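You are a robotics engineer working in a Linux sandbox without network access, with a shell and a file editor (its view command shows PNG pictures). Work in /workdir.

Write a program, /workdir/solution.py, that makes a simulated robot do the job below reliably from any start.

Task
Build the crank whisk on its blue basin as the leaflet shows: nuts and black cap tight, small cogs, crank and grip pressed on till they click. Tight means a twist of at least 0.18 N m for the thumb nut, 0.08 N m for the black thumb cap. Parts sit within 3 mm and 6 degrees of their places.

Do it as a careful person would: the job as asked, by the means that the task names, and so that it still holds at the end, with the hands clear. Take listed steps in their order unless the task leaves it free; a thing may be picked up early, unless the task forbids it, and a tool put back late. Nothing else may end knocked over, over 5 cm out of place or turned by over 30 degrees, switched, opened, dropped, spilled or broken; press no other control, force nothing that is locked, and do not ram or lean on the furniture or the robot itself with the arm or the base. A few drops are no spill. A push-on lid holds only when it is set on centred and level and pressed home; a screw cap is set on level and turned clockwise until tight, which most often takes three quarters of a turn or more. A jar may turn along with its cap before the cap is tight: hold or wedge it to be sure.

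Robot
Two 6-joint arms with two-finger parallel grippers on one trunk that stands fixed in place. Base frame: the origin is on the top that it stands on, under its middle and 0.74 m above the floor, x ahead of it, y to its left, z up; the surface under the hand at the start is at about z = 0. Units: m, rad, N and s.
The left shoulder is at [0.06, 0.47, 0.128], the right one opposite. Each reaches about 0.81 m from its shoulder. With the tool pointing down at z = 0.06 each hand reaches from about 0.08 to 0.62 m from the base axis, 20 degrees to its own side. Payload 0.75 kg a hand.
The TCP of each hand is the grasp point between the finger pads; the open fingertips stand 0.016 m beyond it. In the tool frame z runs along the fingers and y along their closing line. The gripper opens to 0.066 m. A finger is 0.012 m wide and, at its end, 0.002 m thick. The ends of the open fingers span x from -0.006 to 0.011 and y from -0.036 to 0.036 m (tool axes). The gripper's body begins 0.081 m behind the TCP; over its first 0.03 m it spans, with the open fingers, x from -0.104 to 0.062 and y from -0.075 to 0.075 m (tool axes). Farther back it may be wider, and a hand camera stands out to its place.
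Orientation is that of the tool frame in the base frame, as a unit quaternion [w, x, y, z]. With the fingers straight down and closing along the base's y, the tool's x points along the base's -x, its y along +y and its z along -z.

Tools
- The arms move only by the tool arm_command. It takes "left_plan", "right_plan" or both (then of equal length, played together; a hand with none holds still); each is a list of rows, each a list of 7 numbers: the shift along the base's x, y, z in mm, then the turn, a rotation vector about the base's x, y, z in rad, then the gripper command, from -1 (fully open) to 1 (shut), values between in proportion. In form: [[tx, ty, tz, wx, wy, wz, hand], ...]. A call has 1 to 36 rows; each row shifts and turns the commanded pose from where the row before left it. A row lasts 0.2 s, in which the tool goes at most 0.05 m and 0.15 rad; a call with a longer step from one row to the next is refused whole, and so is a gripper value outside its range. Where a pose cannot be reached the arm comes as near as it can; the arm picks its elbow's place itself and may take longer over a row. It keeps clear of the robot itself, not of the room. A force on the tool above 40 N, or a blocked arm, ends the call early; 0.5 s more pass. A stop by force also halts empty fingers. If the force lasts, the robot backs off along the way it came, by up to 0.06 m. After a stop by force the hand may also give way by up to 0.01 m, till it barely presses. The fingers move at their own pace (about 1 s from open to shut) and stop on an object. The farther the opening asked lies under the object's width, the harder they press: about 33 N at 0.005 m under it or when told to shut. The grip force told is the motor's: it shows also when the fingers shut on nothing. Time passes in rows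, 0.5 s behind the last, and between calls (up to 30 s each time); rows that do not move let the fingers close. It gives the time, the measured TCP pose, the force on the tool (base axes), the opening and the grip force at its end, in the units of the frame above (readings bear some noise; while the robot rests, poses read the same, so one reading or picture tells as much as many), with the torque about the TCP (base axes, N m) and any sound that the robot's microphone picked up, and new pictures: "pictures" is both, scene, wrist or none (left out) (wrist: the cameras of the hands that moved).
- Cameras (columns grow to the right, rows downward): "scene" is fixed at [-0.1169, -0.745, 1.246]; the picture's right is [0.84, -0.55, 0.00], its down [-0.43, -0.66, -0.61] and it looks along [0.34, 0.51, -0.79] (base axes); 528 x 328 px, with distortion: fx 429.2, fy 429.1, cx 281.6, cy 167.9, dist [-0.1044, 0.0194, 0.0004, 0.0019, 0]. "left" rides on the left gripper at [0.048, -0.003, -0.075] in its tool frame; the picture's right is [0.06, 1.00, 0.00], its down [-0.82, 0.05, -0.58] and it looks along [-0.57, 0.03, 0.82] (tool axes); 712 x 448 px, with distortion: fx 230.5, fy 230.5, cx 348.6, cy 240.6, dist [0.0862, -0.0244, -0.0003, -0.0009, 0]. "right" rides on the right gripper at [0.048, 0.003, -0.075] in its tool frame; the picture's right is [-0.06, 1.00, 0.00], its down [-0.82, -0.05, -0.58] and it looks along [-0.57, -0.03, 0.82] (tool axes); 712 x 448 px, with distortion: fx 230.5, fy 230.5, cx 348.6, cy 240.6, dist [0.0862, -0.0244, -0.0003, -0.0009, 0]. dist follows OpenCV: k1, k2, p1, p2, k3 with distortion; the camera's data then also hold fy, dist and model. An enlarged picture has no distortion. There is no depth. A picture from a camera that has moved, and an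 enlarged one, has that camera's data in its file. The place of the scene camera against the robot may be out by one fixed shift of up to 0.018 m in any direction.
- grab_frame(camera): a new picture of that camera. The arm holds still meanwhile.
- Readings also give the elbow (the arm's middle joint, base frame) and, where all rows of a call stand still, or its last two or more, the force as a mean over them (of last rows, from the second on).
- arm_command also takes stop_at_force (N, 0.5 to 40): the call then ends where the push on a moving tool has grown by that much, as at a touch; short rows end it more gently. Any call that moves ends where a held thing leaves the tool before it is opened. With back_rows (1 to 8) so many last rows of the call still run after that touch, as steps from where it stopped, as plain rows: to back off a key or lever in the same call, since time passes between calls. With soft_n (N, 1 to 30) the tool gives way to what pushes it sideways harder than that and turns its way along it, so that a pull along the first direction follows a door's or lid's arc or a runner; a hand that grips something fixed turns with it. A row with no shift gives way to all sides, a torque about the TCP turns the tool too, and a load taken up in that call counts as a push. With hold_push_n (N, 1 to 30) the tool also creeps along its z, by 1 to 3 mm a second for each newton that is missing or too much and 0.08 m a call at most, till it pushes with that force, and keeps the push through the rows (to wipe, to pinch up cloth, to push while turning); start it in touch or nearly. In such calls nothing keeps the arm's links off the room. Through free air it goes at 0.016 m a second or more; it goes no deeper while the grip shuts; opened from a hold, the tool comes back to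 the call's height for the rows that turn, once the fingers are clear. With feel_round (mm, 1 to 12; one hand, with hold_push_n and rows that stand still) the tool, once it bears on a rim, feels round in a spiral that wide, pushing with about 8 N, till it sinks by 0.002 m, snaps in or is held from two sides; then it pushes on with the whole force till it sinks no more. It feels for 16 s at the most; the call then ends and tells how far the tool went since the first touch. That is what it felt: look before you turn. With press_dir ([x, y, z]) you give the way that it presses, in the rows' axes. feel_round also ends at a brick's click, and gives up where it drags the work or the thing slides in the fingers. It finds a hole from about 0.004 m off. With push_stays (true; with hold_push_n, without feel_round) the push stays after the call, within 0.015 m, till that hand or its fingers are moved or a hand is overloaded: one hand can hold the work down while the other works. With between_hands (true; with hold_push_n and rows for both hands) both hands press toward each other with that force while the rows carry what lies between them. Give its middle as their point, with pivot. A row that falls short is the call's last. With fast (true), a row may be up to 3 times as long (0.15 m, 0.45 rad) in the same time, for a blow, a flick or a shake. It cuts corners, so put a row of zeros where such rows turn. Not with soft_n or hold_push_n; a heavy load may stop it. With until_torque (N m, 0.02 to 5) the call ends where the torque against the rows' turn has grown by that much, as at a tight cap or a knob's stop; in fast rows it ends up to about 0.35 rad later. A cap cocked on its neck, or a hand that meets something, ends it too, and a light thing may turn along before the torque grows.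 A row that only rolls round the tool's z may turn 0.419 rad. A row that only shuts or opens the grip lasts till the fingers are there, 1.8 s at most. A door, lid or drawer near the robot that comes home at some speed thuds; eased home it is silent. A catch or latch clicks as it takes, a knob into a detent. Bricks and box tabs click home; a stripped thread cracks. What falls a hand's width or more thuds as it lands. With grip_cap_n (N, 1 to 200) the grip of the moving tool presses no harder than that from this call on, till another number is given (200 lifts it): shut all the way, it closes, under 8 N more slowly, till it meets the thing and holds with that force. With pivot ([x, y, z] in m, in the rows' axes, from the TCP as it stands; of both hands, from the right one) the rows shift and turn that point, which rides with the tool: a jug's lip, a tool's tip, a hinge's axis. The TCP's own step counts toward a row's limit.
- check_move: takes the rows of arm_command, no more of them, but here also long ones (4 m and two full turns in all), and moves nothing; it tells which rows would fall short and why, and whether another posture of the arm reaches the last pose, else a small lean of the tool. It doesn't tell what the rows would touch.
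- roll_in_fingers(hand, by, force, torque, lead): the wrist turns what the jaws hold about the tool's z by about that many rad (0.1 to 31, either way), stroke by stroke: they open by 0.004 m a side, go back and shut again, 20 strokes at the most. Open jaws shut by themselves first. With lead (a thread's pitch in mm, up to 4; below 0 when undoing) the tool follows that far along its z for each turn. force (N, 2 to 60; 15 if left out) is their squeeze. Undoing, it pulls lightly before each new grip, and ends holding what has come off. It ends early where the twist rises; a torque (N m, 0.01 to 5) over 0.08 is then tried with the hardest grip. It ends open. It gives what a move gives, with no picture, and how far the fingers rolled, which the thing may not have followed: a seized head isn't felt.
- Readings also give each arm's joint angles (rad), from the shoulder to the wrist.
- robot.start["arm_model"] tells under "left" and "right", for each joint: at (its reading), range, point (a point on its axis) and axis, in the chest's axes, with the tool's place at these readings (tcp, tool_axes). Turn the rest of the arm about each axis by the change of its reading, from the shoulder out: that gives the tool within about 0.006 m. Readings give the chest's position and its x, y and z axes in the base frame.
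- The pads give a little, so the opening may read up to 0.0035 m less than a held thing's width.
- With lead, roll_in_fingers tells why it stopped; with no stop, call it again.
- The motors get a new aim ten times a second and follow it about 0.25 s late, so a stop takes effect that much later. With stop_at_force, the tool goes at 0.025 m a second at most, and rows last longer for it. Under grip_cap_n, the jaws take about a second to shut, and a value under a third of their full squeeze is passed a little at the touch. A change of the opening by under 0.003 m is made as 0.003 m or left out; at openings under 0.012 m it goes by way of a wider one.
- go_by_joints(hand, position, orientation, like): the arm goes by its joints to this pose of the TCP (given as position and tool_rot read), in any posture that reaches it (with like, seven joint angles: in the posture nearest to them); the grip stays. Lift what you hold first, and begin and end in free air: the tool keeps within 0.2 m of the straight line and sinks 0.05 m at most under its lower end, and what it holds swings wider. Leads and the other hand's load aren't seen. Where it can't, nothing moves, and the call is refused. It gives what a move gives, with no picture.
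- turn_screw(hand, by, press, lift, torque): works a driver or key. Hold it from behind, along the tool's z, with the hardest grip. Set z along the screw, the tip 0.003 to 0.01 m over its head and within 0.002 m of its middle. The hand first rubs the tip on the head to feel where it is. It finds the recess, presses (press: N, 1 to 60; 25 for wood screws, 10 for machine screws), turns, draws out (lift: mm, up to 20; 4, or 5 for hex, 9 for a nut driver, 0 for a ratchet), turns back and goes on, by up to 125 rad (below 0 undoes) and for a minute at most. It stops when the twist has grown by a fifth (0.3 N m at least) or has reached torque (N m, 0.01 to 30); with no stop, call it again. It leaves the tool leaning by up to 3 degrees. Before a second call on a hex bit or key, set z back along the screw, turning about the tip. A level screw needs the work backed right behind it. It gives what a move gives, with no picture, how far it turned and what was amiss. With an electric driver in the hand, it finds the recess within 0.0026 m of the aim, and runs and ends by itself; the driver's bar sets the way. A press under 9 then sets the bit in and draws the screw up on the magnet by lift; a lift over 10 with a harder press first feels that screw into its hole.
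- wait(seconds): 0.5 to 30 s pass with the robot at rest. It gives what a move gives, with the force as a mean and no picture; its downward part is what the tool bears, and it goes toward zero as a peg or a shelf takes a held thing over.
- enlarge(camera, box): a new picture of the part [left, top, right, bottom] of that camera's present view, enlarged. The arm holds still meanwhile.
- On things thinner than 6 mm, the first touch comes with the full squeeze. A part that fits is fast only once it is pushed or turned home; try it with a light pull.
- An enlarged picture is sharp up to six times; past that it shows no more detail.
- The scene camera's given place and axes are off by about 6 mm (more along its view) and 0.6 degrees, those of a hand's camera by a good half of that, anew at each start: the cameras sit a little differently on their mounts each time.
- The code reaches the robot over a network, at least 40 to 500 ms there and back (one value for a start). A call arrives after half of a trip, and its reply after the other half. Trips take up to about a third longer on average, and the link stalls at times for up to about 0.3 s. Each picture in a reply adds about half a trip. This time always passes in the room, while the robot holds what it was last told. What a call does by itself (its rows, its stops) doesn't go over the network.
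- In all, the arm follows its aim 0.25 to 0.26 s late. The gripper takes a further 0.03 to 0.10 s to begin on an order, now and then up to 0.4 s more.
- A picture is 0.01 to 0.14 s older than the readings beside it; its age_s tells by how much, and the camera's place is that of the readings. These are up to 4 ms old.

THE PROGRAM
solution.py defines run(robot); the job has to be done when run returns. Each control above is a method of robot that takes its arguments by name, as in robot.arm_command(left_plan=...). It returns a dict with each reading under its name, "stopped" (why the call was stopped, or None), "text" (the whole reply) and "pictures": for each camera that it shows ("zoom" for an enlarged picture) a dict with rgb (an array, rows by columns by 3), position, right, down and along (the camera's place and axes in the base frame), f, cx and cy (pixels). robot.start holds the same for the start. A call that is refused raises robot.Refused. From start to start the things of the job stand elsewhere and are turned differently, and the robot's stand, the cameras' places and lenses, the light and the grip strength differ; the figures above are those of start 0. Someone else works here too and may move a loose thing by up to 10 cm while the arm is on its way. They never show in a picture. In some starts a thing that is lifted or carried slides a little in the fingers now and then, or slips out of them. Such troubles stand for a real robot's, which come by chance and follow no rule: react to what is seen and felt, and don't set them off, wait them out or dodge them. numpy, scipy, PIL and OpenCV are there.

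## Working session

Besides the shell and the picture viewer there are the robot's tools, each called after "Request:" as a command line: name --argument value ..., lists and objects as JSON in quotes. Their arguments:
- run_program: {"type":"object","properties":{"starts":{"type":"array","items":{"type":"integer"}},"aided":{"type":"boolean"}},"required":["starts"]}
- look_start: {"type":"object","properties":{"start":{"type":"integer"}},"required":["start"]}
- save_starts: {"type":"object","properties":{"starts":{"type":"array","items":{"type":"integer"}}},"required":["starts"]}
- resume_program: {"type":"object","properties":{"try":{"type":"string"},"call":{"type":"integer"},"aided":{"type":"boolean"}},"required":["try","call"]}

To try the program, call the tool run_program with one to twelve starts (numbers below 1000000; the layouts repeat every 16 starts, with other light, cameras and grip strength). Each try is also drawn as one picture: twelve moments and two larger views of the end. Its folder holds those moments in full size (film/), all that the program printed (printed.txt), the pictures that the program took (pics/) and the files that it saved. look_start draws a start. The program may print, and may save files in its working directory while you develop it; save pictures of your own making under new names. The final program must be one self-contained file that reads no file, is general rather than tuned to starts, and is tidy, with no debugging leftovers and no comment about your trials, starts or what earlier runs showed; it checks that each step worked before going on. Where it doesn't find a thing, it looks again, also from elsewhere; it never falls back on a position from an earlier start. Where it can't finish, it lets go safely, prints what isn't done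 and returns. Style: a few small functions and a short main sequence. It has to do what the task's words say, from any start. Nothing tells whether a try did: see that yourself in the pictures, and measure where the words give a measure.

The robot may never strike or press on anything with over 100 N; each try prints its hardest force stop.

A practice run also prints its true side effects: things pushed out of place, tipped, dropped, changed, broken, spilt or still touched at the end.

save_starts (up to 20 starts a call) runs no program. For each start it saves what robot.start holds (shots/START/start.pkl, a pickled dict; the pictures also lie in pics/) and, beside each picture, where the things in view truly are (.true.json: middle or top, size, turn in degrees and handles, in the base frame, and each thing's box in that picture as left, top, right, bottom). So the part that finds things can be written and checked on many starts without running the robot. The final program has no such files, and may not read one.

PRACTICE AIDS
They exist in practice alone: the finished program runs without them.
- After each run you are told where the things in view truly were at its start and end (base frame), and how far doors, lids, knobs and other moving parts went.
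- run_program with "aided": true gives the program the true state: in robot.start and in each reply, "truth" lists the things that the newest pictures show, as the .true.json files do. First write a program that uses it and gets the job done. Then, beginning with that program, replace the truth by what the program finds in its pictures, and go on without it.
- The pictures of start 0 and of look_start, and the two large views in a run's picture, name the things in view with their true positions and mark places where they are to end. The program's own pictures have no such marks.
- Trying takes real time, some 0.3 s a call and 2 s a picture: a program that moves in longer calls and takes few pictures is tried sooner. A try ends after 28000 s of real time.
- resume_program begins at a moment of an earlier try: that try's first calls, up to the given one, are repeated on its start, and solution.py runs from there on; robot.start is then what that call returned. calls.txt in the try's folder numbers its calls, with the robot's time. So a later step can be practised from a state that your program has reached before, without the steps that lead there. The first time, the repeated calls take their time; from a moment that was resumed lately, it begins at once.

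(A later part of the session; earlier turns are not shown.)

```bash
cd /workdir && cat dev/parts.py dev/move.py dev/see.py
```

```text
from arm import *  # DEV

# ---------------------------------------------------------------- the things
# The room's frame: its origin is on the table under the basin, x leads away from the robot, y along the basin's ears.

BOARD_TOP, RIM, STUD, PEG = 12, 95.5, 97, 34
BOARD = box(-165, 165, -460.5, 460.5, 0, 11.4)
LEAFLET = np.array([(175 + 85 * s, y, 275 * s) for s in np.linspace(0, 1, 20) for y in np.arange(-510, -45, 15)])
ANY_WAY = np.radians(np.arange(0, 360, 15))

class Kind:
    """A kind of part, in its own frame: the origin is at its foot, and z is up once it is in its place.

    folds: how often its look repeats in a turn. ways: the turns about z in which it fits its place.
    holds: (point, width, directions of the jaws) where it can be taken.
    on, seats: the part that it goes on, and its places there.
    heights: over its seat, where it is clear of all, where its fit gets narrow, and where it comes to rest by itself."""
    def __init__(self, name, bodies, folds=1, ways=(0,), holds=(), on=None, seats=(), heights=(0, 0, 0), clicks=False, torque=0):
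        self.name, self.bodies, self.folds, self.ways, self.holds = name, bodies, folds, np.array(ways), holds
        self.on, self.seats, self.clicks, self.torque = on, seats, clicks, torque
        self.clear, self.narrow, self.rest = heights
        self.round = len(ways) > 2
        corners = np.concatenate([b.reshape(-1, 3) for b in bodies])
        self.middle = (corners.min(0) + corners.max(0)) / 2
        self.radius = norm(corners - self.middle, axis=1).max()
        self.shape = Shape(*bodies, spacing=.5 + self.radius / 120)
        cells = np.unique(np.round(self.shape.points / (3 + self.radius / 40)), axis=0, return_index=True)[1]
        self.dots = self.shape.points[cells]

def teeth(count, root, tip):
    return prism(star(count, (-.26, root), (-.105, tip), (.105, tip), (.26, root)), 0, 10)

def segment(r, chord):
    a = np.linspace(-1, 1, 13) * np.arccos(chord / r)
    return np.c_[r * np.cos(a), r * np.sin(a)]

def at_both_ends(*bodies):
    return [b * [side, side, 1] for b in bodies for side in (1, -1)]

def pair(y, z):
    return [pose([0, y, z]), pose([0, -y, z])]

BASIN = Kind('basin', [
    lathe((66.4, 0), (66.4, 6), (71, 6.2), (74.35, 23), (77.85, 95.8), (73.4, 95.8), (70.8, 25), (67.1, 12), (0, 12), n=64),
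    *at_both_ends(box(-19.9, 19.9, 74, 112.7, 85.3, 94.6), lathe((3, 94.6), (3, 119), (2.4, 119.8), (0, 119.8), y=STUD, n=16))], 2)
BEATER = Kind('beater', [
    lathe((4.4, 3), (4.4, 1), (5.4, 0), (8, 0), (8, 24), (5, 29), (5, 61.7), (7.5, 61.7), (7.5, 69.7), (5, 69.7),
          (5, 93.3), (4, 93.3), (4, 108.4), (2, 112), (0, 112), n=24),
    *(wire(.9, (7, 5.6), (17, 8), (24.45, 14.8), (27.5, 26.5), (25.55, 40.5), (18, 54.7), (6.5, 66.3)) @ about(Z, a)
      for a in ANY_WAY[::3])],
    8, ANY_WAY, [(Z * 84, 10, ANY_WAY)], BASIN, pair(PEG, 12), (100, 22, 0))
BRIDGE = Kind('bridge', [
    box(-28.1, 28.1, -112.1, 112.1, 0, 10.1), lathe((4.9, 10), (4.9, 62.7), (2.9, 62.7), (2.9, 72), (1.5, 74), (0, 74), n=16),
    *at_both_ends(box(-27.9, 27.9, 59.8, 63.4, 10, 14.5), hole(3.45, 10.1, y=STUD), hole(5.4, 10.1, y=PEG))],
    2, (0, np.pi), [(Z * 40, 10, ANY_WAY)], BASIN, [pose(Z * RIM)], (48, 28.5, 0))
NUT = Kind('thumb nut', [
    prism(star(18, (0, 14), (.5, 13.3)), 5.6, 15.5), lathe((4.4, 0), (6.5, 0), (7, .5), (7, 5.6)), hole(3.3, 15.5)],
    18, ANY_WAY, [(Z * 10.5, 28, ANY_WAY)], BRIDGE, pair(STUD, 10), (28, 14.5, 6), torque=.18)
COG = Kind('small cog', [
    teeth(14, 12.35, 15.35), lathe((9.5, 10), (9.5, 19.4), (8.9, 20), (4.35, 20), (4.35, 10)), hole(5.35, 0, under=True)],
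    14, ANY_WAY, [(Z * 18, 19, ANY_WAY)], BRIDGE, pair(PEG, 10.5), (32, 17, 5), clicks=True)
DRIVE = Kind('drive cog', [
    teeth(20, 18.4, 21.3), lathe((11, 10), (11, 39.4), (10.4, 40), (8, 40), (8, 50), (6.85, 52), (5.45, 52), (5.45, 10))],
    20, ANY_WAY, [(Z * 31, 22, ANY_WAY)], BRIDGE, [pose(Z * 10)], (78, 53, 0))
HOUSING = Kind('housing', [box(-27.9, 27.9, -58, 58, 0, 27.8), hole(11.9, 27.8)],
               2, (0, np.pi), [(Z * 18, 56, (np.pi / 2, -np.pi / 2))], BRIDGE, [pose(Z * 10)], (78, 15, 0))
CRANK = Kind('crank', [
    lathe((8.4, 0), (14, 0), (14, 10.8), (8.4, 10.8), (8.4, 0)), box(12, 63.4, -7.8, 7.8, .3, 8.3),
    lathe((4, 8.3), (4, 27.2), (2.5, 29.7), (0, 29.7), x=54.7, n=16)],
    1, (0,), [(Z * 7, 28, np.radians([-30, -15, 0, 15, 30, 150, 165, 180, 195, 210]))],
    BRIDGE, [pose(Z * 50, about(Z, -np.pi / 2))], (38, 12, 5), clicks=True)
GRIP = Kind('grip', [
    lathe((4.4, 6), (4.4, .6), (5, 0), (10.3, 0), (11, .7), (11, 22), (13.4, 25.9), (13.5, 29.5), (12.9, 31.9), (9.5, 35.3), (0, 37.3))],
    1, ANY_WAY, [(Z * 16, 24, ANY_WAY)], CRANK, [pose([54.7, 0, 8.5])], (35, 21, 5), clicks=True)
CAP = Kind('thumb cap', [prism(star(12, (0, 13.6), (.25, 13.1), (.5, 12.5), (.75, 13.1)), 0, 16.4)],
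           12, ANY_WAY, [(Z * 10, 26, ANY_WAY)], BRIDGE, [pose(Z * 63)], (25, 11, 5), torque=.08)
GUARD = Kind('guard', [prism(segment(78.5, 29), 7, 10.1), prism(segment(70, 29.9), 0, 7), box(46, 57, -15, 15, 10.1, 27.2)],
             1, (0,), [((51.5, 0, 21), 11, (np.pi / 2, -np.pi / 2)), ((51.5, 0, 21), 30, (0, np.pi))],
             BASIN, [pose([side, 0, RIM - 7], about(Z, a)) for side, a in ((1, 0), (-1, np.pi))], (32, 7, 0))
STEPS = [BEATER, BRIDGE, NUT, COG, DRIVE, HOUSING, CRANK, GRIP, CAP, GUARD]
FRAME = [BASIN, BRIDGE, HOUSING]
BENCH = Shape(BOARD, *(body + Z * BOARD_TOP for body in BASIN.bodies), spacing=2.5)

class Part:
    """A part and where it was last seen."""
    def __init__(self, kind, T, seat=None):
        self.kind, self.T, self.seat = kind, T, seat

    @property
    def middle(self):
        return apply(self.T, self.kind.middle)

    @property
    def dots(self):
        return apply(self.T, self.kind.dots)
from parts import *  # DEV

# ---------------------------------------------------------------- keeping clear

HAND_BODY = [box(-36, 36, -80, 80, -120, -76), box(30, 68, -20, 20, -110, -67),
             box(-114, -25, -38, 38, -168, -98), box(-38, 38, -38, 38, -240, -115)]
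FINGER = [(-81, -29, 29, 6, 28), (-55, -29, 29, 6, 28), (-26, -17, 21, 3.5, 21), (16.3, -1.4, 9, -.2, 2), (16.3, 3, 4, .5, 1)]

def floor(P):
    return BOARD_TOP * (abs(P[..., :2]) < [167, 462]).all(-1)

class Hull:
    """Convex bodies that ride with the tool."""
    def __init__(self, *bodies):
        self.corners = np.concatenate([b.reshape(-1, 3) for b in bodies])
        self.planes = [np.float32(np.unique(ConvexHull(b.reshape(-1, 3)).equations.round(3), axis=0)) for b in bodies]

    def clearance(self, T, cloud):
        """Distance from the table and from the points of the cloud, at each of the tool poses T."""
        corners = apply(T, self.corners)
        free = (corners[..., 2] - floor(corners)).min(-1)
        for k, back in enumerate(np.float32(inv(T))):
            P = cloud[((cloud > corners[k].min(0) - 25) & (cloud < corners[k].max(0) + 25)).all(1)]
            P = back[:, :3] @ P.T + back[:, 3:]
            free[k] = min(free[k], *((planes @ P).max(0).min(initial=25) for planes in self.planes))
        return free

def hand(width, *load):
    return Hull(*HAND_BODY, *jaws(width, FINGER), *load)

def robot_body(arms):
    """Points on the arms' pedestals and on the mast between them."""
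    feet = [nudge(arm.base, arm.errors[:6])[:3, 3] * [1, 1, 0] for arm in arms]
    pedestal = [(112, 15), (112, 35), (112, 55), (92, 65), *((74, z) for z in range(70, 200, 20))]
    mast = [ring(58, z, -60 - max(0, z - 100) * .4, 0, 20) for z in range(15, 330, 20)]
    return np.concatenate([*(lathe(*pedestal, n=36) + foot for foot in feet)]).reshape(-1, 3), np.concatenate(mast) + np.mean(feet, 0)

def travel(arm, T, cloud, hull=None):
    """Go to T by the lowest way that keeps clear: up, across and down."""
    hull = hull or hand(arm.width)
    for _ in range(3):
        ways = []
        for height in np.arange(min(T[2, 3], arm.tool()[2, 3]), 365, 25):
            up, down = (arm.joints(raised(A, np.linspace(0, max(0, height - A[2, 3]), 6))) for A in (arm.tool(), T))
            path = np.clip(np.r_[up[1:-1], np.linspace(up[-1], down[-1], 20), down[-2::-1]], *LIMITS)
            away = np.minimum(*(norm(gap(arm.tool(path), A) * [1, 1, .3, 150, 150, 150], axis=1) for A in (arm.tool(), T)))
            ways.append(((hull.clearance(arm.tool(path), cloud) - np.minimum(away / 2, 20)).min(), path))
            if ways[-1][0] > 0:
                break
        spare, path = max(ways, key=lambda way: way[0])
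        log('  travel', T[:3, 3], 'spare', spare, 'top', arm.tool(path)[:, 2, 3].max())  # DEV
        if spare < -14:
            raise Failed('no way is clear')
        if arm.follow(path[:-5]) and arm.follow(path[-5:], .7) and norm(gap(arm.tool(), arm.tool(path[-1]))[:3]) < 20:
            return
    raise Failed('the arm was held up on its way')
from move import *  # DEV

# ---------------------------------------------------------------- finding the basin

def grid(reach, step):
    axis = np.arange(-int(reach / step), int(reach / step) + 1) * step
    return np.stack(np.meshgrid(axis, axis, 0), -1).reshape(-1, 3)

def cube(middle, reach):
    return middle + reach * np.r_[np.eye(3), -np.eye(3)]

def best_few(places, scores, n, apart):
    """Indices of the highest scores whose places lie apart."""
    chosen, scores = [], scores.copy()
    while len(chosen) < n and scores.max() > -np.inf:
        chosen.append(scores.argmax())
        scores[norm(places - places[chosen[-1]], axis=1) < apart] = -np.inf
    return chosen

def near(T0, mm, rad):
    return lambda T: gap(T, T0) / np.repeat([mm, rad], 3)

def best_fit(shape, starts, views, reach, prior=None):
    return max((fit(shape, T, views, reach, prior) for T in starts), key=lambda found: found[1])

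def spot_bench(view, middle):
    """The best fit of basin and board in a view, anywhere round that middle."""
    rim, shifts = ring(76, BOARD_TOP + RIM, n=48), middle + grid(250, 5)
    scores = view.match(rim + shifts[:, None], np.cross(Z, rim), 2)
    starts = []
    for k in best_few(shifts, scores, 4, 25):
        turned = pose(shifts[k], about(Z, np.radians(np.arange(-90, 90, 3))))
        P, D = view.edges(BENCH, turned[30])
        moves = turned @ inv(turned[30])
        T = raised(turned[view.match(apply(moves, P), D @ np.swapaxes(moves[:, :3, :3], 1, 2), 3).argmax()], BOARD_TOP)
        starts.append(raised(fit(BASIN.shape, T, [view], 12, near(T, 30, .06))[0], -BOARD_TOP))
    return best_fit(BENCH, starts, [view], 12)

def sight_bench(arm, reach):
    arm.settle()
    view = arm.look(BENCH.points)
    starts = [raised(fit(BASIN.shape, pose(Z * BOARD_TOP), [view], reach, near(pose(Z * BOARD_TOP), reach, .04))[0], -BOARD_TOP), pose()]
    seen, score, H = best_fit(BENCH, starts, [view], reach, near(pose(), reach, reach / 300))
    log('sight', arm.side, round(score, 2), gap(seen, pose()) * [1, 1, 1, 57, 57, 57]); keep(view, [(BENCH, seen)], 'sight')  # DEV
    if score > .5:
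        arm.calibrate(view, seen, pose(), H)

def sight_fingers(arm):
    arm.set_jaws(30)
    arm.stay(2)
    fingers, T = Shape(*jaws(arm.width, FINGER_TIP), spacing=.7), arm.tool()
    view = arm.look(apply(T, fingers.points))
    view.screens = []
    seen = best_fit(fingers, T @ pose(cube(0, 3)), [view], 5, near(T, 5, .02))[0]
    seen, score, H = fit(fingers, seen, [view], 1, near(T, 5, .02))
    log('fingers', arm.side, round(score, 2), gap(inv(T) @ seen, pose()) * [1, 1, 1, 57, 57, 57]); keep(view, [(fingers, seen)], 'fingers')  # DEV
    if score > .5:
        arm.calibrate(view, seen, None, H)
    arm.grip = -1

def get_bearings(arm):
    """Find the basin, and learn from views of it how the arm's readings are off."""
    for middle in ([320, 0, 0], [320, 200, 0], [320, -200, 0], [200, 0, 0]):
        arm.follow(np.linspace(arm.q, arm.joints(arm.facing(middle + 80 * Z, 330, .55)), 8))
        arm.settle()
        view = arm.look(middle + grid(300, 150))
        seen, score, H = spot_bench(view, np.array(middle))
        log('bench', score, seen[:3, 3]); keep(view, [(BENCH, seen)], 'bench')  # DEV
        if score > .55:
            break
    else:
        raise Failed('the basin is not to be seen')
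    level = pose(seen[:3, 3] * [1, 1, 0], about(Z, np.arctan2(seen[1, 0], seen[0, 0])))
    arm.base, view.T = inv(level) @ arm.base, inv(level) @ view.T
    arm.calibrate(view, inv(level) @ seen, pose(), np.kron(np.eye(2), level[:3, :3].T) @ H @ np.kron(np.eye(2), level[:3, :3]))
    own = np.sign(arm.base[1, 3])
    for k, (x, y, lean, swing, roll) in enumerate((
            (0, 0, .5, 0, .9), (0, 0, .75, .4, -.2), (0, 0, .6, -.5, 0), (0, 0, .5, 0, -1.2), (-60, 120, .1, 0, -.4),
            (-60, 120, .5, -.9, .8), (-100, 150, .15, 0, 1.3), (-100, 170, .1, 0, 0), (0, 0, .4, 0, 0))):
        T = arm.facing(np.array([x, y * own, 60]), 290, lean, swing * own, roll * own)
        arm.follow(np.linspace(arm.q, np.clip(arm.joints(T), *LIMITS), 8))
        sight_bench(arm, 20 if len(arm.sightings) < 4 else 8)
        if k in (4, 7):
            sight_fingers(arm)
    log('errors', arm.errors[:3], np.degrees(arm.errors[3:11]), arm.errors[11:14], np.degrees(arm.errors[14:]), arm.last_misfit)  # DEV
```

```bash
cd /workdir && cat dev/work.py
```

```text
from see import *  # DEV

# ---------------------------------------------------------------- the work place

SEEN = .42      # the share of a part's edges that has to show where it is taken to be

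class Shop:
    """The arms, and all that they know of the room."""
    def __init__(self, robot):
        self.arms = [Arm(robot, side) for side in ('left', 'right')]
        self.basin = Part(BASIN, pose(Z * BOARD_TOP), pose())
        self.parts = [self.basin]

    def cloud(self, but=None):
        return np.float32(np.concatenate([LEAFLET, *robot_body(self.arms), *(p.dots for p in self.parts if p is not but)]))

    def fitted(self, kind=None):
        return [p for p in self.parts if p.seat is not None and kind in (None, p.kind)]

    def screens(self, part, *more):
        return [(p.kind.shape, p.T) for p in self.parts
                if p not in (part, *more) and norm(p.middle - part.middle) < p.kind.radius + part.kind.radius + 40]

def spin(T, T0):
    """How far T is turned from T0 about its own z."""
    M = T0[:3, :3].T @ T[:3, :3]
    return np.arctan2(M[1, 0] - M[0, 1], M[0, 0] + M[1, 1])

def locate(view, kind, guesses, reach, prior, tries=3):
    """The pose of a part in a view, from guesses that may be that far off, and the share of its edges that show there."""
    ray = apply(guesses[0], kind.middle) - view.T[:3, 3]
    pixel = norm(ray) / view.f
    level = int(np.clip(np.log2(max(reach / 5, .5) / pixel), 1, 4))
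    step = pixel * 2 ** level
    side = unit(np.cross(view.T[:3, 1], ray))
    shifts = grid(reach, step) @ [side, np.cross(unit(ray), side), Z]
    ranked = []
    for T in guesses:
        P, D = view.edges(kind.shape, T, 100)
        scores = view.match(P + shifts[:, None], D, level) if len(P) > 10 else [-1]
        ranked.append((np.max(scores), pose(shifts[np.argmax(scores)]) @ T))
    ranked.sort(key=lambda guess: -guess[0])
    phases = pose(R=about(Z, np.arange(3 if kind.folds > 2 else 1) * 2 * np.pi / 3 / kind.folds))
    T = best_fit(kind.shape, [guesses[0], *(T for _, T in ranked[:tries])], [view], 2 * step, prior)[0]
    return best_fit(kind.shape, T @ phases, [view], 1, prior)[:2]

def observe(shop, arm, part, reach, held=None, turns=np.eye(3)[None]):
    """Look at a part near its last pose, or in the hand, and note where it is. Tells whether it was seen."""
    kind = part.kind
    arm.settle()
    if held is not None:
        part.T = arm.tool() @ held
    guesses = part.T @ pose(R=turns)
    view = arm.look(np.r_[apply(guesses, kind.dots[::5]).reshape(-1, 3), cube(part.middle, max(kind.radius * (kind.radius < 40) + reach + 4, 30))], shop.screens(part))
    anchor = kind.middle * (len(turns) == 1)
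    prior = lambda T: np.r_[(apply(T, anchor) - apply(part.T, anchor)) / reach, (T[:3, 2] - part.T[:3, 2]) / .1]
    T, score = locate(view, kind, guesses, reach, prior)
    log('  see', kind.name, round(score, 2), 'at', T[:3, 3], 'moved', gap(T, part.T) * [1, 1, 1, 57, 57, 57], truth_of(arm, kind, T)); keep(view, [(kind.shape, T)], kind.name.split()[-1])  # DEV
    if score > SEEN:
        part.T = T @ pose(R=about(Z, -spin(T, part.T) * kind.round))
    return score > SEEN

def observe_crank(shop, arm):
    """It turns freely on its post."""
    return observe(shop, arm, shop.fitted(CRANK)[0], 1.5, turns=about(Z, np.radians(np.r_[0:40:2.5, -40:0:2.5])))

def observe_whisk(shop, arm, reach):
    """Look at the basin with what is built on it, and move all of that to where it shows."""
    frame, basin = [p for p in shop.fitted() if p.kind in FRAME], shop.basin.T
    shape = Shape(*(apply(inv(basin) @ p.T, body) for p in frame for body in p.kind.bodies), spacing=1.5)
    view = arm.look(apply(basin, shape.points[::20]), shop.screens(*frame))
    prior = lambda T: np.r_[gap(T, basin)[:2] / reach, (T[2, 3] - BOARD_TOP) / 2, T[:2, 2] / .006]
    T = max((fit(shape, basin, [view], r, prior) for r in (1, reach)), key=lambda found: found[1])[0]
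    T, score, H = fit(shape, T, [view], 1, prior)
    log('  see whisk', round(score, 2), 'at', T[:3, 3], 'moved', gap(T, basin) * [1, 1, 1, 57, 57, 57], truth_of(arm, BASIN, T)); keep(view, [(shape, T)], 'whisk')  # DEV
    if score > SEEN:
        level = pose(apply(T, Z * RIM) - Z * RIM, about(Z, spin(T, pose())))
        for part in shop.fitted():
            part.T = level @ inv(basin) @ part.T
    return score > SEEN

# ---------------------------------------------------------------- choosing a grasp

PAD = np.array([2.5, 0, 11])        # the point of the jaws that holds a part
ROOM = 7                            # kept free at either side of it while they come

def grasps(kind):
    """Tool poses in the part's frame, the part's width between the jaws, and the tool's lean from its axis."""
    found = [(pose(point, about(Z, way) @ about(Y, lean) @ DOWN) @ pose(-PAD), width, lean)
             for point, width, ways in kind.holds for way in ways for lean in np.radians(np.arange(-120, 121, 7.5))]
    return map(np.array, zip(*found))

def strain(arm, T):
    """How awkward these tool poses are for the arm."""
    q = arm.joints(T)
    slack = np.minimum(q - LIMITS[0], LIMITS[1] - q)
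    lean = np.arccos(np.clip(-T[..., 2, 2], -1, 1))
    return (np.maximum(2.5 - slack / [.1, .1, .22, .1, .15, .1], 0) ** 2).sum(-1) + .08 * q[..., 5] ** 2 + 2 * lean ** 2 + 1e3 * (slack.min(-1) < .02)

def squeeze(T, widths, cloud, wanted):
    """How tight it is round the hand at the wanted ones of these tool poses."""
    cost = np.full(wanted.shape, 1e3)
    for width in np.unique(widths):
        chosen = wanted & (widths == width)
        if chosen.any():
            _, first, back = np.unique(T[chosen].round(2) + 0., axis=0, return_index=True, return_inverse=True)
            free = hand(min(width, OPEN)).clearance(T[chosen][first], cloud)[back.ravel()]
            cost[chosen] = np.maximum(3 - free / 2, 0) ** 2 + 1e3 * (free < -2.5)
    return cost

def choose(shop, part, goals, lift, arms, chance=0.):
    """The easiest way to bring the part to one of the goals: cost, arm, grasp, width and the goal's index."""
    G, widths, leans = grasps(part.kind)
    take, put, options = part.T @ G, goals[:, None] @ G, []
    for arm in arms:
        first = np.maximum(strain(arm, take), strain(arm, take @ pose(Z * -35))) + 2 * leans ** 2
        first += squeeze(take, widths + 2 * ROOM, shop.cloud(), first < 40)
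        k = np.flatnonzero(first < 40)
        if len(k):
            cost = first[k] + np.maximum(strain(arm, put[:, k]), strain(arm, raised(put[:, k], lift)))
            cost += squeeze(put[:, k], widths[k] + 8, shop.cloud(part), cost < min(cost.min() + 25, 100))
            cost += np.random.exponential(1, cost.shape) * chance
            goal, j = np.unravel_index(cost.argmin(), cost.shape)
            options.append((cost.min(), arm, G[k[j]], widths[k[j]], goal))
    return min(options, key=lambda option: option[0], default=(np.inf, None, None, None, None))
```

```bash
cd /workdir && cat dev/act.py dev/aided.py dev/dbg.py dev/sol_aided.py
```

```text
from work import *  # DEV

# ---------------------------------------------------------------- fine moves

SHOULDER, WRIST, ROLL = np.eye(6)[1], np.eye(6)[3:], np.eye(6)[5]

def lever(arm):
    return norm((arm.tool()[:3, 3] - arm.base[:3, 3])[:2])

def aim(arm, held, goal, above, tolerance, span=10):
    """Stand so that a dip of the shoulder brings the pose `held`, which rides with the tool, down to the goal.

    The big joints stick and jump by millimetres, so the wrist makes up for what they leave."""
    def miss(q):
        return gap(arm.tool(q) @ held, goal)[..., [0, 1, 2, 5]] * [1, 1, 1, span]

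    ideal, free = arm.joints(goal @ inv(held)), np.r_[[SHOULDER], WRIST]
    for k in range(9):
        dipped = np.where(abs(ideal - arm.q) > [2.5 / lever(arm), 9, .01, 9, 9, 9], ideal, arm.q)
        for _ in range(3):
            J = (miss(dipped + 1e-4 * free) - miss(dipped)).T * 1e4
            dipped -= np.linalg.solve(J.T @ J + 25 * np.eye(4), J.T @ miss(dipped)) @ free
        rise = (dipped[1] - arm.q[1]) * lever(arm) - above
        level = abs(rise) < 1.2 + above / 6 + k / 8
        left = norm(miss(np.r_[arm.q[0], dipped[1], arm.q[2:]])[[0, 1, 3]])
        if level and left < tolerance * (1 + k / 8) or k == 8:
            break
        arm.follow([np.r_[dipped[0], arm.q[1] + (not level) * rise / lever(arm), dipped[2:]]], .3)
    log('    aim', k, left, 'above', miss(arm.q)[2])  # DEV

def dip(arm, by):
    """Lower the tool by the shoulder alone."""
    arm.follow([arm.q + SHOULDER * by / lever(arm)], .1)

def wiggle(arm, held, goal, radius, span):
    """Circle the held part about the goal's axis by the wrist alone, so that the arm keeps bearing down."""
    def miss(q):
        return gap(arm.tool(q) @ held, goal)[..., [0, 1, 5]] * [1, 1, span]

    J = (miss(arm.q + 1e-4 * WRIST) - miss(arm.q)).T * 1e4
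    t = np.linspace(0, 4 * np.pi, 17)
    circle = radius * np.c_[np.cos(t), np.sin(t), np.sin(1.5 * t) * .7] * (t < t[-1])[:, None]
    path = arm.q + np.linalg.solve(J.T @ J + 25 * np.eye(3), J.T @ (circle - np.clip(miss(arm.q), -2, 2)).T).T @ WRIST
    arm.follow(path, .12)

# ---------------------------------------------------------------- taking and setting on

def take(shop, arm, part, G, width):
    """Grasp the part and lift it. Gives its pose in the hand."""
    come_to(shop, arm, part, G, width)
    held = inv(arm.tool()) @ part.T
    arm.set_jaws(0)
    log('  width', arm.width, arm.reply[arm.side + '_grasp_force'], 'held0', held[:3, 3])  # DEV
    if abs(arm.width - width + 2) > 4:
        let_go(arm, arm.width)
        raise Failed(f'the {part.kind.name} is not well in the hand')
    arm.slide(raised(arm.tool(), 30), .4)
    return in_hand(shop, arm, part, held, 4)

def come_to(shop, arm, part, G, width):
    """Bring the open jaws round the part."""
    for other in shop.arms:
        if other is not arm:
            rest(shop, other)
    opening = min(width + 2 * ROOM, OPEN)
    arm.grip = 1 - 2 * opening / OPEN
    planned = part.T @ G @ pose(PAD)

    def grasp():
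        now = part.T @ G @ pose(PAD)
        return pose(now[:3, 3], about(Z, gap(now, planned)[5]) @ planned[:3, :3]) @ pose(-PAD)

    travel(arm, grasp() @ pose(Z * -40), shop.cloud(), hand(opening))
    for reach, back in ((8, 22), (2, 2)):
        if not observe(shop, arm, part, reach):
            raise Failed(f'the {part.kind.name} is not where it was')
        arm.slide(grasp() @ pose(Z * -back), .4)
    aim(arm, pose(PAD), grasp() @ pose(PAD), 0, 1.3, part.kind.radius / 2)

def in_hand(shop, arm, part, held, reach):
    if arm.width < 3 or not observe(shop, arm, part, reach, held):
        raise Failed(f'the {part.kind.name} has slipped')
    held = inv(arm.tool()) @ part.T
    log('  held', held[:3, 3], held[:3, 2], 'width', arm.width)  # DEV
    return held

def find_base(shop, arm, base, reach):
    """Look at what the next part goes on."""
    if not observe_whisk(shop, arm, reach) or base.kind is CRANK and not observe_crank(shop, arm):
        raise Failed('the whisk is not where it was')

def let_go(arm, width):
    arm.set_jaws(max(width + 8, 15))
    arm.relax()
    arm.slide(arm.tool() @ pose(Z * -35), .4)

def rest(shop, arm):
    if norm(arm.q - PARKED) > .2:
        travel(arm, arm.tool(PARKED), shop.cloud())

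def lower(arm, held, goal, kind, span):
    """Let the part down over its pin, with a wiggle wherever it catches. Tells whether it came to rest in its place."""
    wiggles, lowest = 0, np.inf
    for _ in range(40):
        height = (arm.tool() @ held - goal)[2, 3]
        bears = (arm.order - arm.q)[1] > .002 + .002 * wiggles
        wiggles, lowest = (0, height) if height < lowest - 3 else (wiggles, lowest)
        log('  lower', wiggles, gap(arm.tool() @ held, goal) * [1, 1, 1, 57, 57, 57], 'lead', ((arm.order - arm.q) * 1000).round())  # DEV
        if height < kind.rest + (2.5 if bears else 0) or wiggles == 5:
            return wiggles < 5
        if bears:
            wiggles += 1
            wiggle(arm, held, goal, .5 + .4 * wiggles, span)
        elif height > kind.narrow - 6 or height < kind.rest + 4 or wiggles:
            dip(arm, 4)
        else:
            arm.slide(raised(arm.tool(), -min(8, height - kind.rest)), .2)
    return False

def set_on(shop, arm, part, held, base, seat):
    """Bring the held part over its seat on the base and let it down there."""
    kind, span = part.kind, part.kind.radius * (not part.kind.round) + 10
    travel(arm, raised(base.T @ seat, kind.clear) @ inv(held), shop.cloud(part), hand(arm.width, apply(held, kind.dots)))
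    for attempt in range(4):
        held = in_hand(shop, arm, part, held, 3)
        find_base(shop, arm, base, 6)
        arm.slide(raised(base.T @ seat, kind.narrow + 8) @ inv(held), .3)
        held = in_hand(shop, arm, part, held, 1.5)
        find_base(shop, arm, base, 2)
        aim(arm, held, raised(base.T @ seat, kind.narrow), 5, .7, span)
        if lower(arm, held, base.T @ seat, kind, span):
            return in_hand(shop, arm, part, held, 3)
        arm.relax()
        arm.slide(raised(arm.tool(), kind.narrow + 10 - (arm.tool() @ held - base.T @ seat)[2, 3]), .3)
    raise Failed(f'the {kind.name} does not go on')

def press(arm):
    """Push the held part down till it clicks. Tells whether it has."""
    for force in (18, 26, 32):
        if not arm.clicked:
            arm.stay(6, hold_push_n=force, press_dir=[0, 0, -1])
            log('  press', force, arm.clicked, arm.reply[arm.side + '_force'])  # DEV
    arm.relax()
    return arm.clicked

# ---------------------------------------------------------------- screwing

def strokes(shop, part):
    """The arm that can turn the part best, and the tool's poses over one stroke, in a frame at the part's foot."""
    (point, width, _), options = part.kind.holds[0], []
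    for arm in shop.arms:
        for lean in np.radians([0, 6, 9, 12, 15, 18, 22]):
            swings = np.linspace(2.5, -2.5, 41)
            G = pose(point, about(Z, arm.heading(part.middle) + swings) @ about(Y, -lean) @ DOWN) @ pose(Z * -PAD[2])
            T = pose(part.T[:3, 3]) @ G
            good = (arm.slack(T) > .2) & (hand(width + 8).clearance(T, shop.cloud(part)) > 1)
            reach = int(np.cumprod(good[20:] & good[20::-1]).sum())
            options.append((reach - 12 * lean, arm, G[21 - reach:20 + reach]))
    return max(options, key=lambda option: option[0])[1:]

def tighten(shop, part):
    """Turn the part clockwise, stroke by stroke, till it holds well over its torque."""
    arm, G = strokes(shop, part)
    kind, width, base = part.kind, part.kind.holds[0][1], shop.fitted(part.kind.on)[0]
    log('TIGHTEN', arm.side, len(G), G[0, :3, 2])  # DEV
    come_to(shop, arm, part, inv(part.T) @ pose(part.T[:3, 3]) @ G[0], width)
    for stroke in range(40):
        aim(arm, pose(Z * PAD[2]), pose(part.T[:3, 3]) @ G[0] @ pose(Z * PAD[2]), 0, .8, 1)
        arm.relax()
        arm.set_jaws(0)
        path = arm.joints(pose(part.T[:3, 3]) @ G)
        path = arm.q + (path - path[0]) * (ROLL if G[0, 2, 2] < -.9999 else 1)
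        stopped = not arm.follow(path, .35 if G[0, 2, 2] < -.9999 else .8, until_torque=kind.torque + .03)
        log('  stroke', stroke, arm.q[5], arm.width, (arm.q - path[-1]) * 1000, arm.reply[arm.side + '_wrist_torque'])  # DEV
        if stopped:
            arm.relax()
            for _ in range(12):
                axis = pose(part.T[:3, 3], about(Z, -.025)) @ pose(-part.T[:3, 3])
                arm.follow([arm.q + ROLL * .025], .2)
                log('    twist', arm.q[5], (arm.order - arm.q)[5], arm.reply[arm.side + '_wrist_torque'])  # DEV
                if arm.reply[arm.side + '_wrist_torque'][2] > 2 * kind.torque + .08:
                    break
        arm.set_jaws(width + 10)
        arm.relax()
        arm.follow(path[:np.argmin(norm(path - arm.q, axis=1)) + 1][::-1])
        observe_whisk(shop, arm, 4)
        observe(shop, arm, part, 3)
        log('  NUT', gap(part.T, base.T @ part.seat)[:5] * [1, 1, 1, 57, 57], 'basin', gap(shop.basin.T, pose(Z * 12))[[0, 1, 5]] * [1, 1, 57])  # DEV
        if stopped:
            break
    let_go(arm, width)

def mount(shop, part, seat):
    kind = part.kind
    base = shop.fitted(kind.on)[0]
    seats = seat @ pose(R=about(Z, kind.ways))
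    cost, arm, G, width, k = choose(shop, part, base.T @ seats, kind.clear, shop.arms)
    log('MOUNT', kind.name, cost, arm and arm.side, G[:3, 2], arm.joints(base.T @ seats[k] @ G))  # DEV
    held = take(shop, arm, part, G, width)
    turned = seats[k] @ pose(R=about(Z, spin(G @ held, pose()) * kind.round))
    arm.clicked = False
    held = set_on(shop, arm, part, held, base, turned)
    log('  on', gap(part.T, base.T @ turned) * [1, 1, 1, 57, 57, 57])  # DEV
    home = not kind.clicks or press(arm)
    let_go(arm, width)
    find_base(shop, arm, base, 6)
    part.T = raised(base.T @ turned, kind.rest * (not kind.clicks or not home))
    seen = observe(shop, arm, part, 4)
    off = gap(part.T, base.T @ turned)
    log('  seated', seen, home, off * [1, 1, 1, 57, 57, 57])  # DEV
    if not (seen and home and norm(off[:2]) < 3 and off[2] < kind.rest + 3):
        raise Failed(f'the {kind.name} is not in its place')
    part.seat, part.T = seat, raised(base.T @ turned, off[2] * bool(kind.torque))

def align_crank(shop):
    """Bring the crank back along the bridge: the jaws close in on its grip from both sides."""
    (bridge,), (crank,), (grip,) = (shop.fitted(kind) for kind in (BRIDGE, CRANK, GRIP))
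    G = pose(GRIP.seats[0][:3, 3] + Z * 29, about(Y, .2) @ DOWN @ about(Z, np.pi)) @ pose(-PAD)
    arm = min(shop.arms, key=lambda arm: strain(arm, crank.T @ G))
    for _ in range(8):
        arm.grip = -1
        travel(arm, raised(crank.T @ G, 35), shop.cloud(), hand(OPEN))
        find_base(shop, arm, crank, 6)
        grip.T = crank.T @ grip.seat
        off = spin(crank.T, bridge.T @ crank.seat)
        log('CRANK off', off * 57, arm.side, arm.q)  # DEV
        if abs(off) < .035:
            return
        goal = crank.T @ pose(R=about(Z, -np.clip(off, -.22, .22))) @ G
        arm.slide(raised(goal, 25))
        arm.slide(raised(goal, 2), .3)
        aim(arm, pose(PAD), goal @ pose(PAD), 0, .8)
        arm.set_jaws(0)
        arm.set_jaws(OPEN)
        arm.slide(raised(goal, 35))
        crank.T = goal @ inv(G)
    raise Failed('the crank does not stay along the bridge')
from act import *
def aided_parts(shop, robot):
    STATE['room'] = room_frame(robot.start['truth']); Ri = inv(STATE['room']); a0 = np.arctan2(Ri[1, 0], Ri[0, 0])
    for t in robot.start['truth']:
        for kind in STEPS:
            if KNAME[kind.name] == t['name']:
                c = apply(Ri, np.array(t['centre']) * 1000); yaw = np.radians(t['yaw']) + a0 + (np.pi / 2 if kind in (BRIDGE, HOUSING, GUARD) else 0)
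                R = about(Z, yaw) @ about(Y, np.radians(t['tilt']))
                p = Part(kind, pose(c - R @ kind.middle, R)); p.t = t; shop.parts.append(p)
def view_pose(shop, arm, P, distance):
    rng = np.random.default_rng(0); N = 300; lean = rng.uniform(0, 1.1, N); sw = rng.uniform(-1.5, 1.5, N)
    T = arm.facing(P, distance, lean, sw, -sw); c = strain(arm, T) + sw ** 2; k = np.argsort(c)[:40]
    c = c[k] + np.maximum(20 - hand(OPEN).clearance(T[k], shop.cloud()), 0)
    return T[k[c.argmin()]]
def aided_orient(shop, part):
    kind, t = part.kind, part.t
    if t['tilt'] < 5 and kind not in (GUARD, CRANK): return
    arm = shop.arms[int(part.middle[1] < 0)]; c = part.middle
    travel(arm, view_pose(shop, arm, c, 200), shop.cloud())
    arm.settle()
    v = arm.look(cube(c, kind.radius + 10), shop.screens(part))
    yaw = np.arctan2(part.T[1, 0], part.T[0, 0]) if t['tilt'] < 5 else np.radians(t['yaw'])
    if t['tilt'] < 5: Rs = about(Z, yaw + np.array([0, np.pi]))
    elif len(kind.ways) > 2: Rs = about(Z, ANY_WAY) @ about(Y, np.radians(t['tilt']))
    else: Rs = np.array([about(Z, a) @ about(Y, np.radians(t['tilt'])) @ about(Z, yaw - a + b) for a in ANY_WAY[::2] for b in ANY_WAY[::6]])
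    res = []
    for R in Rs:
        T = pose(c - R @ kind.middle, R); res.append(fit(kind.shape, T, [v], 4, lambda A: np.r_[(apply(A, kind.middle) - c) / 1.5, gap(A, T)[3:] / .15], 1))
    part.T, score, _ = max(res, key=lambda f: f[1]); log('orient', kind.name, score, part.T[:3, 2], t['yaw'], t['tilt']); keep(v, [(kind.shape, part.T)], 'orient')
def begin(robot):
    shop = restore(robot, Shop, Arm, Part, [BASIN] + STEPS)
    if shop: return shop
    shop = Shop(Spy(robot))
    for a in shop.arms: a.park()
    for a in shop.arms[::-1]:
        get_bearings(a); a.park()
    aided_parts(shop, robot)
    for p in shop.parts[1:]:
        aided_orient(shop, p)
    for a in shop.arms: rest(shop, a)
    checkpoint(shop, 'begun')
    return shop
def load(pattern):
    import glob
    d = pickle.load(open(glob.glob(pattern)[0], 'rb')); shop = Shop.__new__(Shop); shop.arms = []
    for ad in d['arms']:
        a = Arm.__new__(Arm); a.__dict__.update(ad); shop.arms.append(a)
    shop.parts = []
    for n, pd in d['parts']:
        p = Part.__new__(Part); p.__dict__.update(pd); p.kind = {k.name: k for k in [BASIN] + STEPS}[n]; shop.parts.append(p)
    shop.basin = shop.parts[0]
    return shop
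import numpy as np, cv2, pickle, os
np.set_printoptions(precision=2, suppress=True, linewidth=220)
STATE = dict(n=0, robot=None, quiet=False)
def log(*a):
    if STATE['quiet']: return
    with open('log.txt', 'a') as f: print(*[round(x, 3) if isinstance(x, (float, np.floating)) else x for x in a], file=f)
def overlay(v, items):
    im = v.rgb.copy()
    for it, c in zip(items, [(0, 255, 0), (255, 0, 255), (0, 255, 255), (255, 255, 0)] * 9):
        P, D = v.edges(it[0], it[1], most=1500)
        u = np.round(v.pixels(P)).astype(int)
        im[u[:, 1], u[:, 0]] = c
    return im
def keep(v, items, tag):
    if STATE['quiet']: return
    STATE['n'] += 1
    os.makedirs('k', exist_ok=True)
    cv2.imwrite(f"k/{STATE['n']:04d}_{tag}.jpg", overlay(v, items)[:, :, ::-1], [cv2.IMWRITE_JPEG_QUALITY, 90])
    log(f"   [k{STATE['n']}]")
def pack(v, **k):
    return dict(png=cv2.imencode('.png', v.rgb)[1], f=v.f, centre=v.centre, T=v.T, q=getattr(v, 'q', None), tool=v.screens[0][1] if v.screens else None, **k)
NAMES = {'whisk bridge': 'bridge', 'wire beater': 'beater', 'splash guard': 'guard', 'drive cog': 'drive', 'cog housing': 'housing', 'small cog': 'cog', 'thumb nut': 'nut', 'crank arm': 'crank', 'black thumb cap': 'cap', 'crank grip': 'grip'}
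def truths(robot):
    """name, centre in the room's frame, record"""
    T = robot.start['truth']; b = [t for t in T if 'basin' in t['name']][0]
    a = np.radians(b['yaw'] + 90); R = np.array([[np.cos(a), np.sin(a), 0], [-np.sin(a), np.cos(a), 0], [0, 0, 1]])
    return [(NAMES[t['name']], R @ (np.array(t['centre']) - np.array(b['centre']) * [1, 1, 0]) * 1000, t) for t in T if t['name'] in NAMES]
def extra(r):
    import re
    return ' | '.join(l for l in r['text'].split('\n') if not re.match(r'(left_|right_|chest |t: |(left|right) joints allow|truth|stops so far[^|]*N$|$)', l))[:500]
def room_frame(truth):
    b = [t for t in truth if 'basin' in t['name']][0]
    a = np.radians(b['yaw'] + 90); T = np.eye(4)
    T[:3, :3] = [[np.cos(a), -np.sin(a), 0], [np.sin(a), np.cos(a), 0], [0, 0, 1]]; T[:2, 3] = np.array(b['centre'][:2]) * 1000
    return T
KNAME = {'bridge': 'whisk bridge', 'beater': 'wire beater', 'guard': 'splash guard', 'drive cog': 'drive cog', 'housing': 'cog housing', 'small cog': 'small cog', 'thumb nut': 'thumb nut', 'crank': 'crank arm', 'thumb cap': 'black thumb cap', 'grip': 'crank grip', 'basin': 'eared whisking basin'}
def truth_of(arm, kind, T):
    tr = STATE.get('truth')
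    if not tr or 'room' not in STATE: return ''
    c = T[:3, :3] @ kind.middle + T[:3, 3]; Ri = np.linalg.inv(STATE['room'])
    C = [(Ri[:3, :3] @ (np.array(t['centre']) * 1000) + Ri[:3, 3], t) for t in tr if t['name'] == KNAME[kind.name]]
    if not C: return ''
    p, t = min(C, key=lambda e: np.linalg.norm(e[0] - c))
    return f"| err {c - p} tilt {np.degrees(np.arccos(np.clip(T[2, 2], -1, 1))):.1f}/{t['tilt']} yaw {t['yaw']}"
class Spy:
    """counts calls, keeps the newest truth"""
    def __init__(self, robot, n=0):
        self.r, self.start, self.Refused, self.n, self.t = robot, robot.start, robot.Refused, n, robot.start.get('t', 0)
    def __getattr__(self, name):
        f = getattr(self.r, name)
        def call(**k):
            self.n += 1
            r = f(**k)
            self.t = r.get('t', self.t)
            if r.get('truth'): STATE['truth'] = r['truth']
            return r
        return call
def checkpoint(shop, tag):
    spy = shop.arms[0].robot
    r = spy.wait(seconds=.5)
    keepers = [(a.robot, a.reply) for a in shop.arms]
    for a in shop.arms: a.robot, a.reply = None, None
    os.makedirs('ck', exist_ok=True)
    pickle.dump(dict(arms=[a.__dict__ for a in shop.arms], parts=[(p.kind.name, {k: v for k, v in p.__dict__.items() if k != 'kind'}) for p in shop.parts], room=STATE.get('room'), n=spy.n),
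                open(f"ck/{r['t']:.1f}_{r['left_position'][0]:.3f}.pkl", 'wb'))
    for a, k in zip(shop.arms, keepers): a.robot, a.reply = k
    log(f'== CK {tag} call {spy.n} t {r["t"]}')
def restore(robot, Shop, Arm, Part, kinds):
    import glob
    s = robot.start
    if s.get('t', 0) < 1: return None
    st = os.getcwd().split('_')[-1]
    fs = sorted(glob.glob(f"/workdir/runs/*_{st}/ck/*.pkl"), key=lambda f: (abs(float(os.path.basename(f).split('_')[0]) - s['t']), -os.path.getmtime(f)))
    d = pickle.load(open(fs[0], 'rb')); log('restored', fs[0], s['t'])
    shop = Shop.__new__(Shop); shop.arms = []; spy = Spy(robot, d['n'])
    for ad in d['arms']:
        a = Arm.__new__(Arm); a.__dict__.update(ad); a.robot = spy; a.read(s); shop.arms.append(a)
        a.clicked = False
        if 'sure' not in ad: a.order, a.sure = a.q, False
    shop.parts = []
    for n, pd in d['parts']:
        p = Part.__new__(Part); p.__dict__.update(pd); p.kind = {k.name: k for k in kinds}[n]; shop.parts.append(p)
    shop.basin = shop.parts[0]
    if d['room'] is not None: STATE['room'] = d['room']
    return shop
import sys; sys.path.insert(0,'/workdir/dev')
from aided import *
def run(robot):
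    shop = begin(robot)
    for kind in STEPS:
        for seat in kind.seats:
            if not any(np.allclose(p.seat, seat) for p in shop.fitted(kind)):
                part = min((p for p in shop.parts if p.kind is kind and p.seat is None), key=lambda p: norm(p.middle - seat[:3, 3]))
                for attempt in range(3):
                    try:
                        mount(shop, part, seat); break
                    except Failed as why:
                        log('FAILED', why)
                        if 'not well' not in str(why) and 'its place' not in str(why): raise
                checkpoint(shop, 'done ' + kind.name)
        for part in shop.fitted(kind):
            if kind.torque and not hasattr(part, 'tight'):
                tighten(shop, part); part.tight = True
                checkpoint(shop, 'tight ' + kind.name)
    align_crank(shop)
    for a in shop.arms: rest(shop, a)
```

```bash
cd /workdir && cat dev/mont.py && ls runs | tail -30 && ls shots/0/pics && python dev/mont.py 2 800 0 shots/0/pics/000_scene.png shots/14/pics/000_scene.png shots/8/pics/000_scene.png shots/3/pics/000_scene.png
```

```text
import sys,glob
from PIL import Image,ImageDraw
def mont(fs,cols=3,w=534,out='/tmp/m.png',flip=True,label=True):
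    ims=[Image.open(f).convert('RGB') if isinstance(f,str) else Image.fromarray(f) for f in fs]
    h=int(w*ims[0].height/ims[0].width)
    W=Image.new('RGB',(w*cols,h*((len(ims)+cols-1)//cols)))
    for i,im in enumerate(ims):
        if flip: im=im.rotate(180)
        im=im.resize((w,h),Image.LANCZOS)
        if label: ImageDraw.Draw(im).text((3,3),fs[i].split('/')[-1] if isinstance(fs[i],str) else str(i),fill=(255,255,0))
        W.paste(im,((i%cols)*w,(i//cols)*h))
    W.save(out)
if __name__=='__main__':
    mont(sys.argv[4:],int(sys.argv[1]),int(sys.argv[2]),flip=sys.argv[3]=='1')
011_start11
011_start14
011_start5
012_start11
013_start0
013_start11
013_start14
014_start0
014_start11
015_start0
015_start11
016_start0
017_start0
018_start0
019_start0
020_start0
021_start0
021_start27
022_start0
023_start27
024_start27
025_start27
026_start0
026_start27
027_start0
027_start27
028_start0
028_start27
028_start4
028_start6
000_left.json
000_left.png
000_left.true.json
000_right.json
000_right.png
000_right.true.json
000_scene.json
000_scene.png
000_scene.true.json
```

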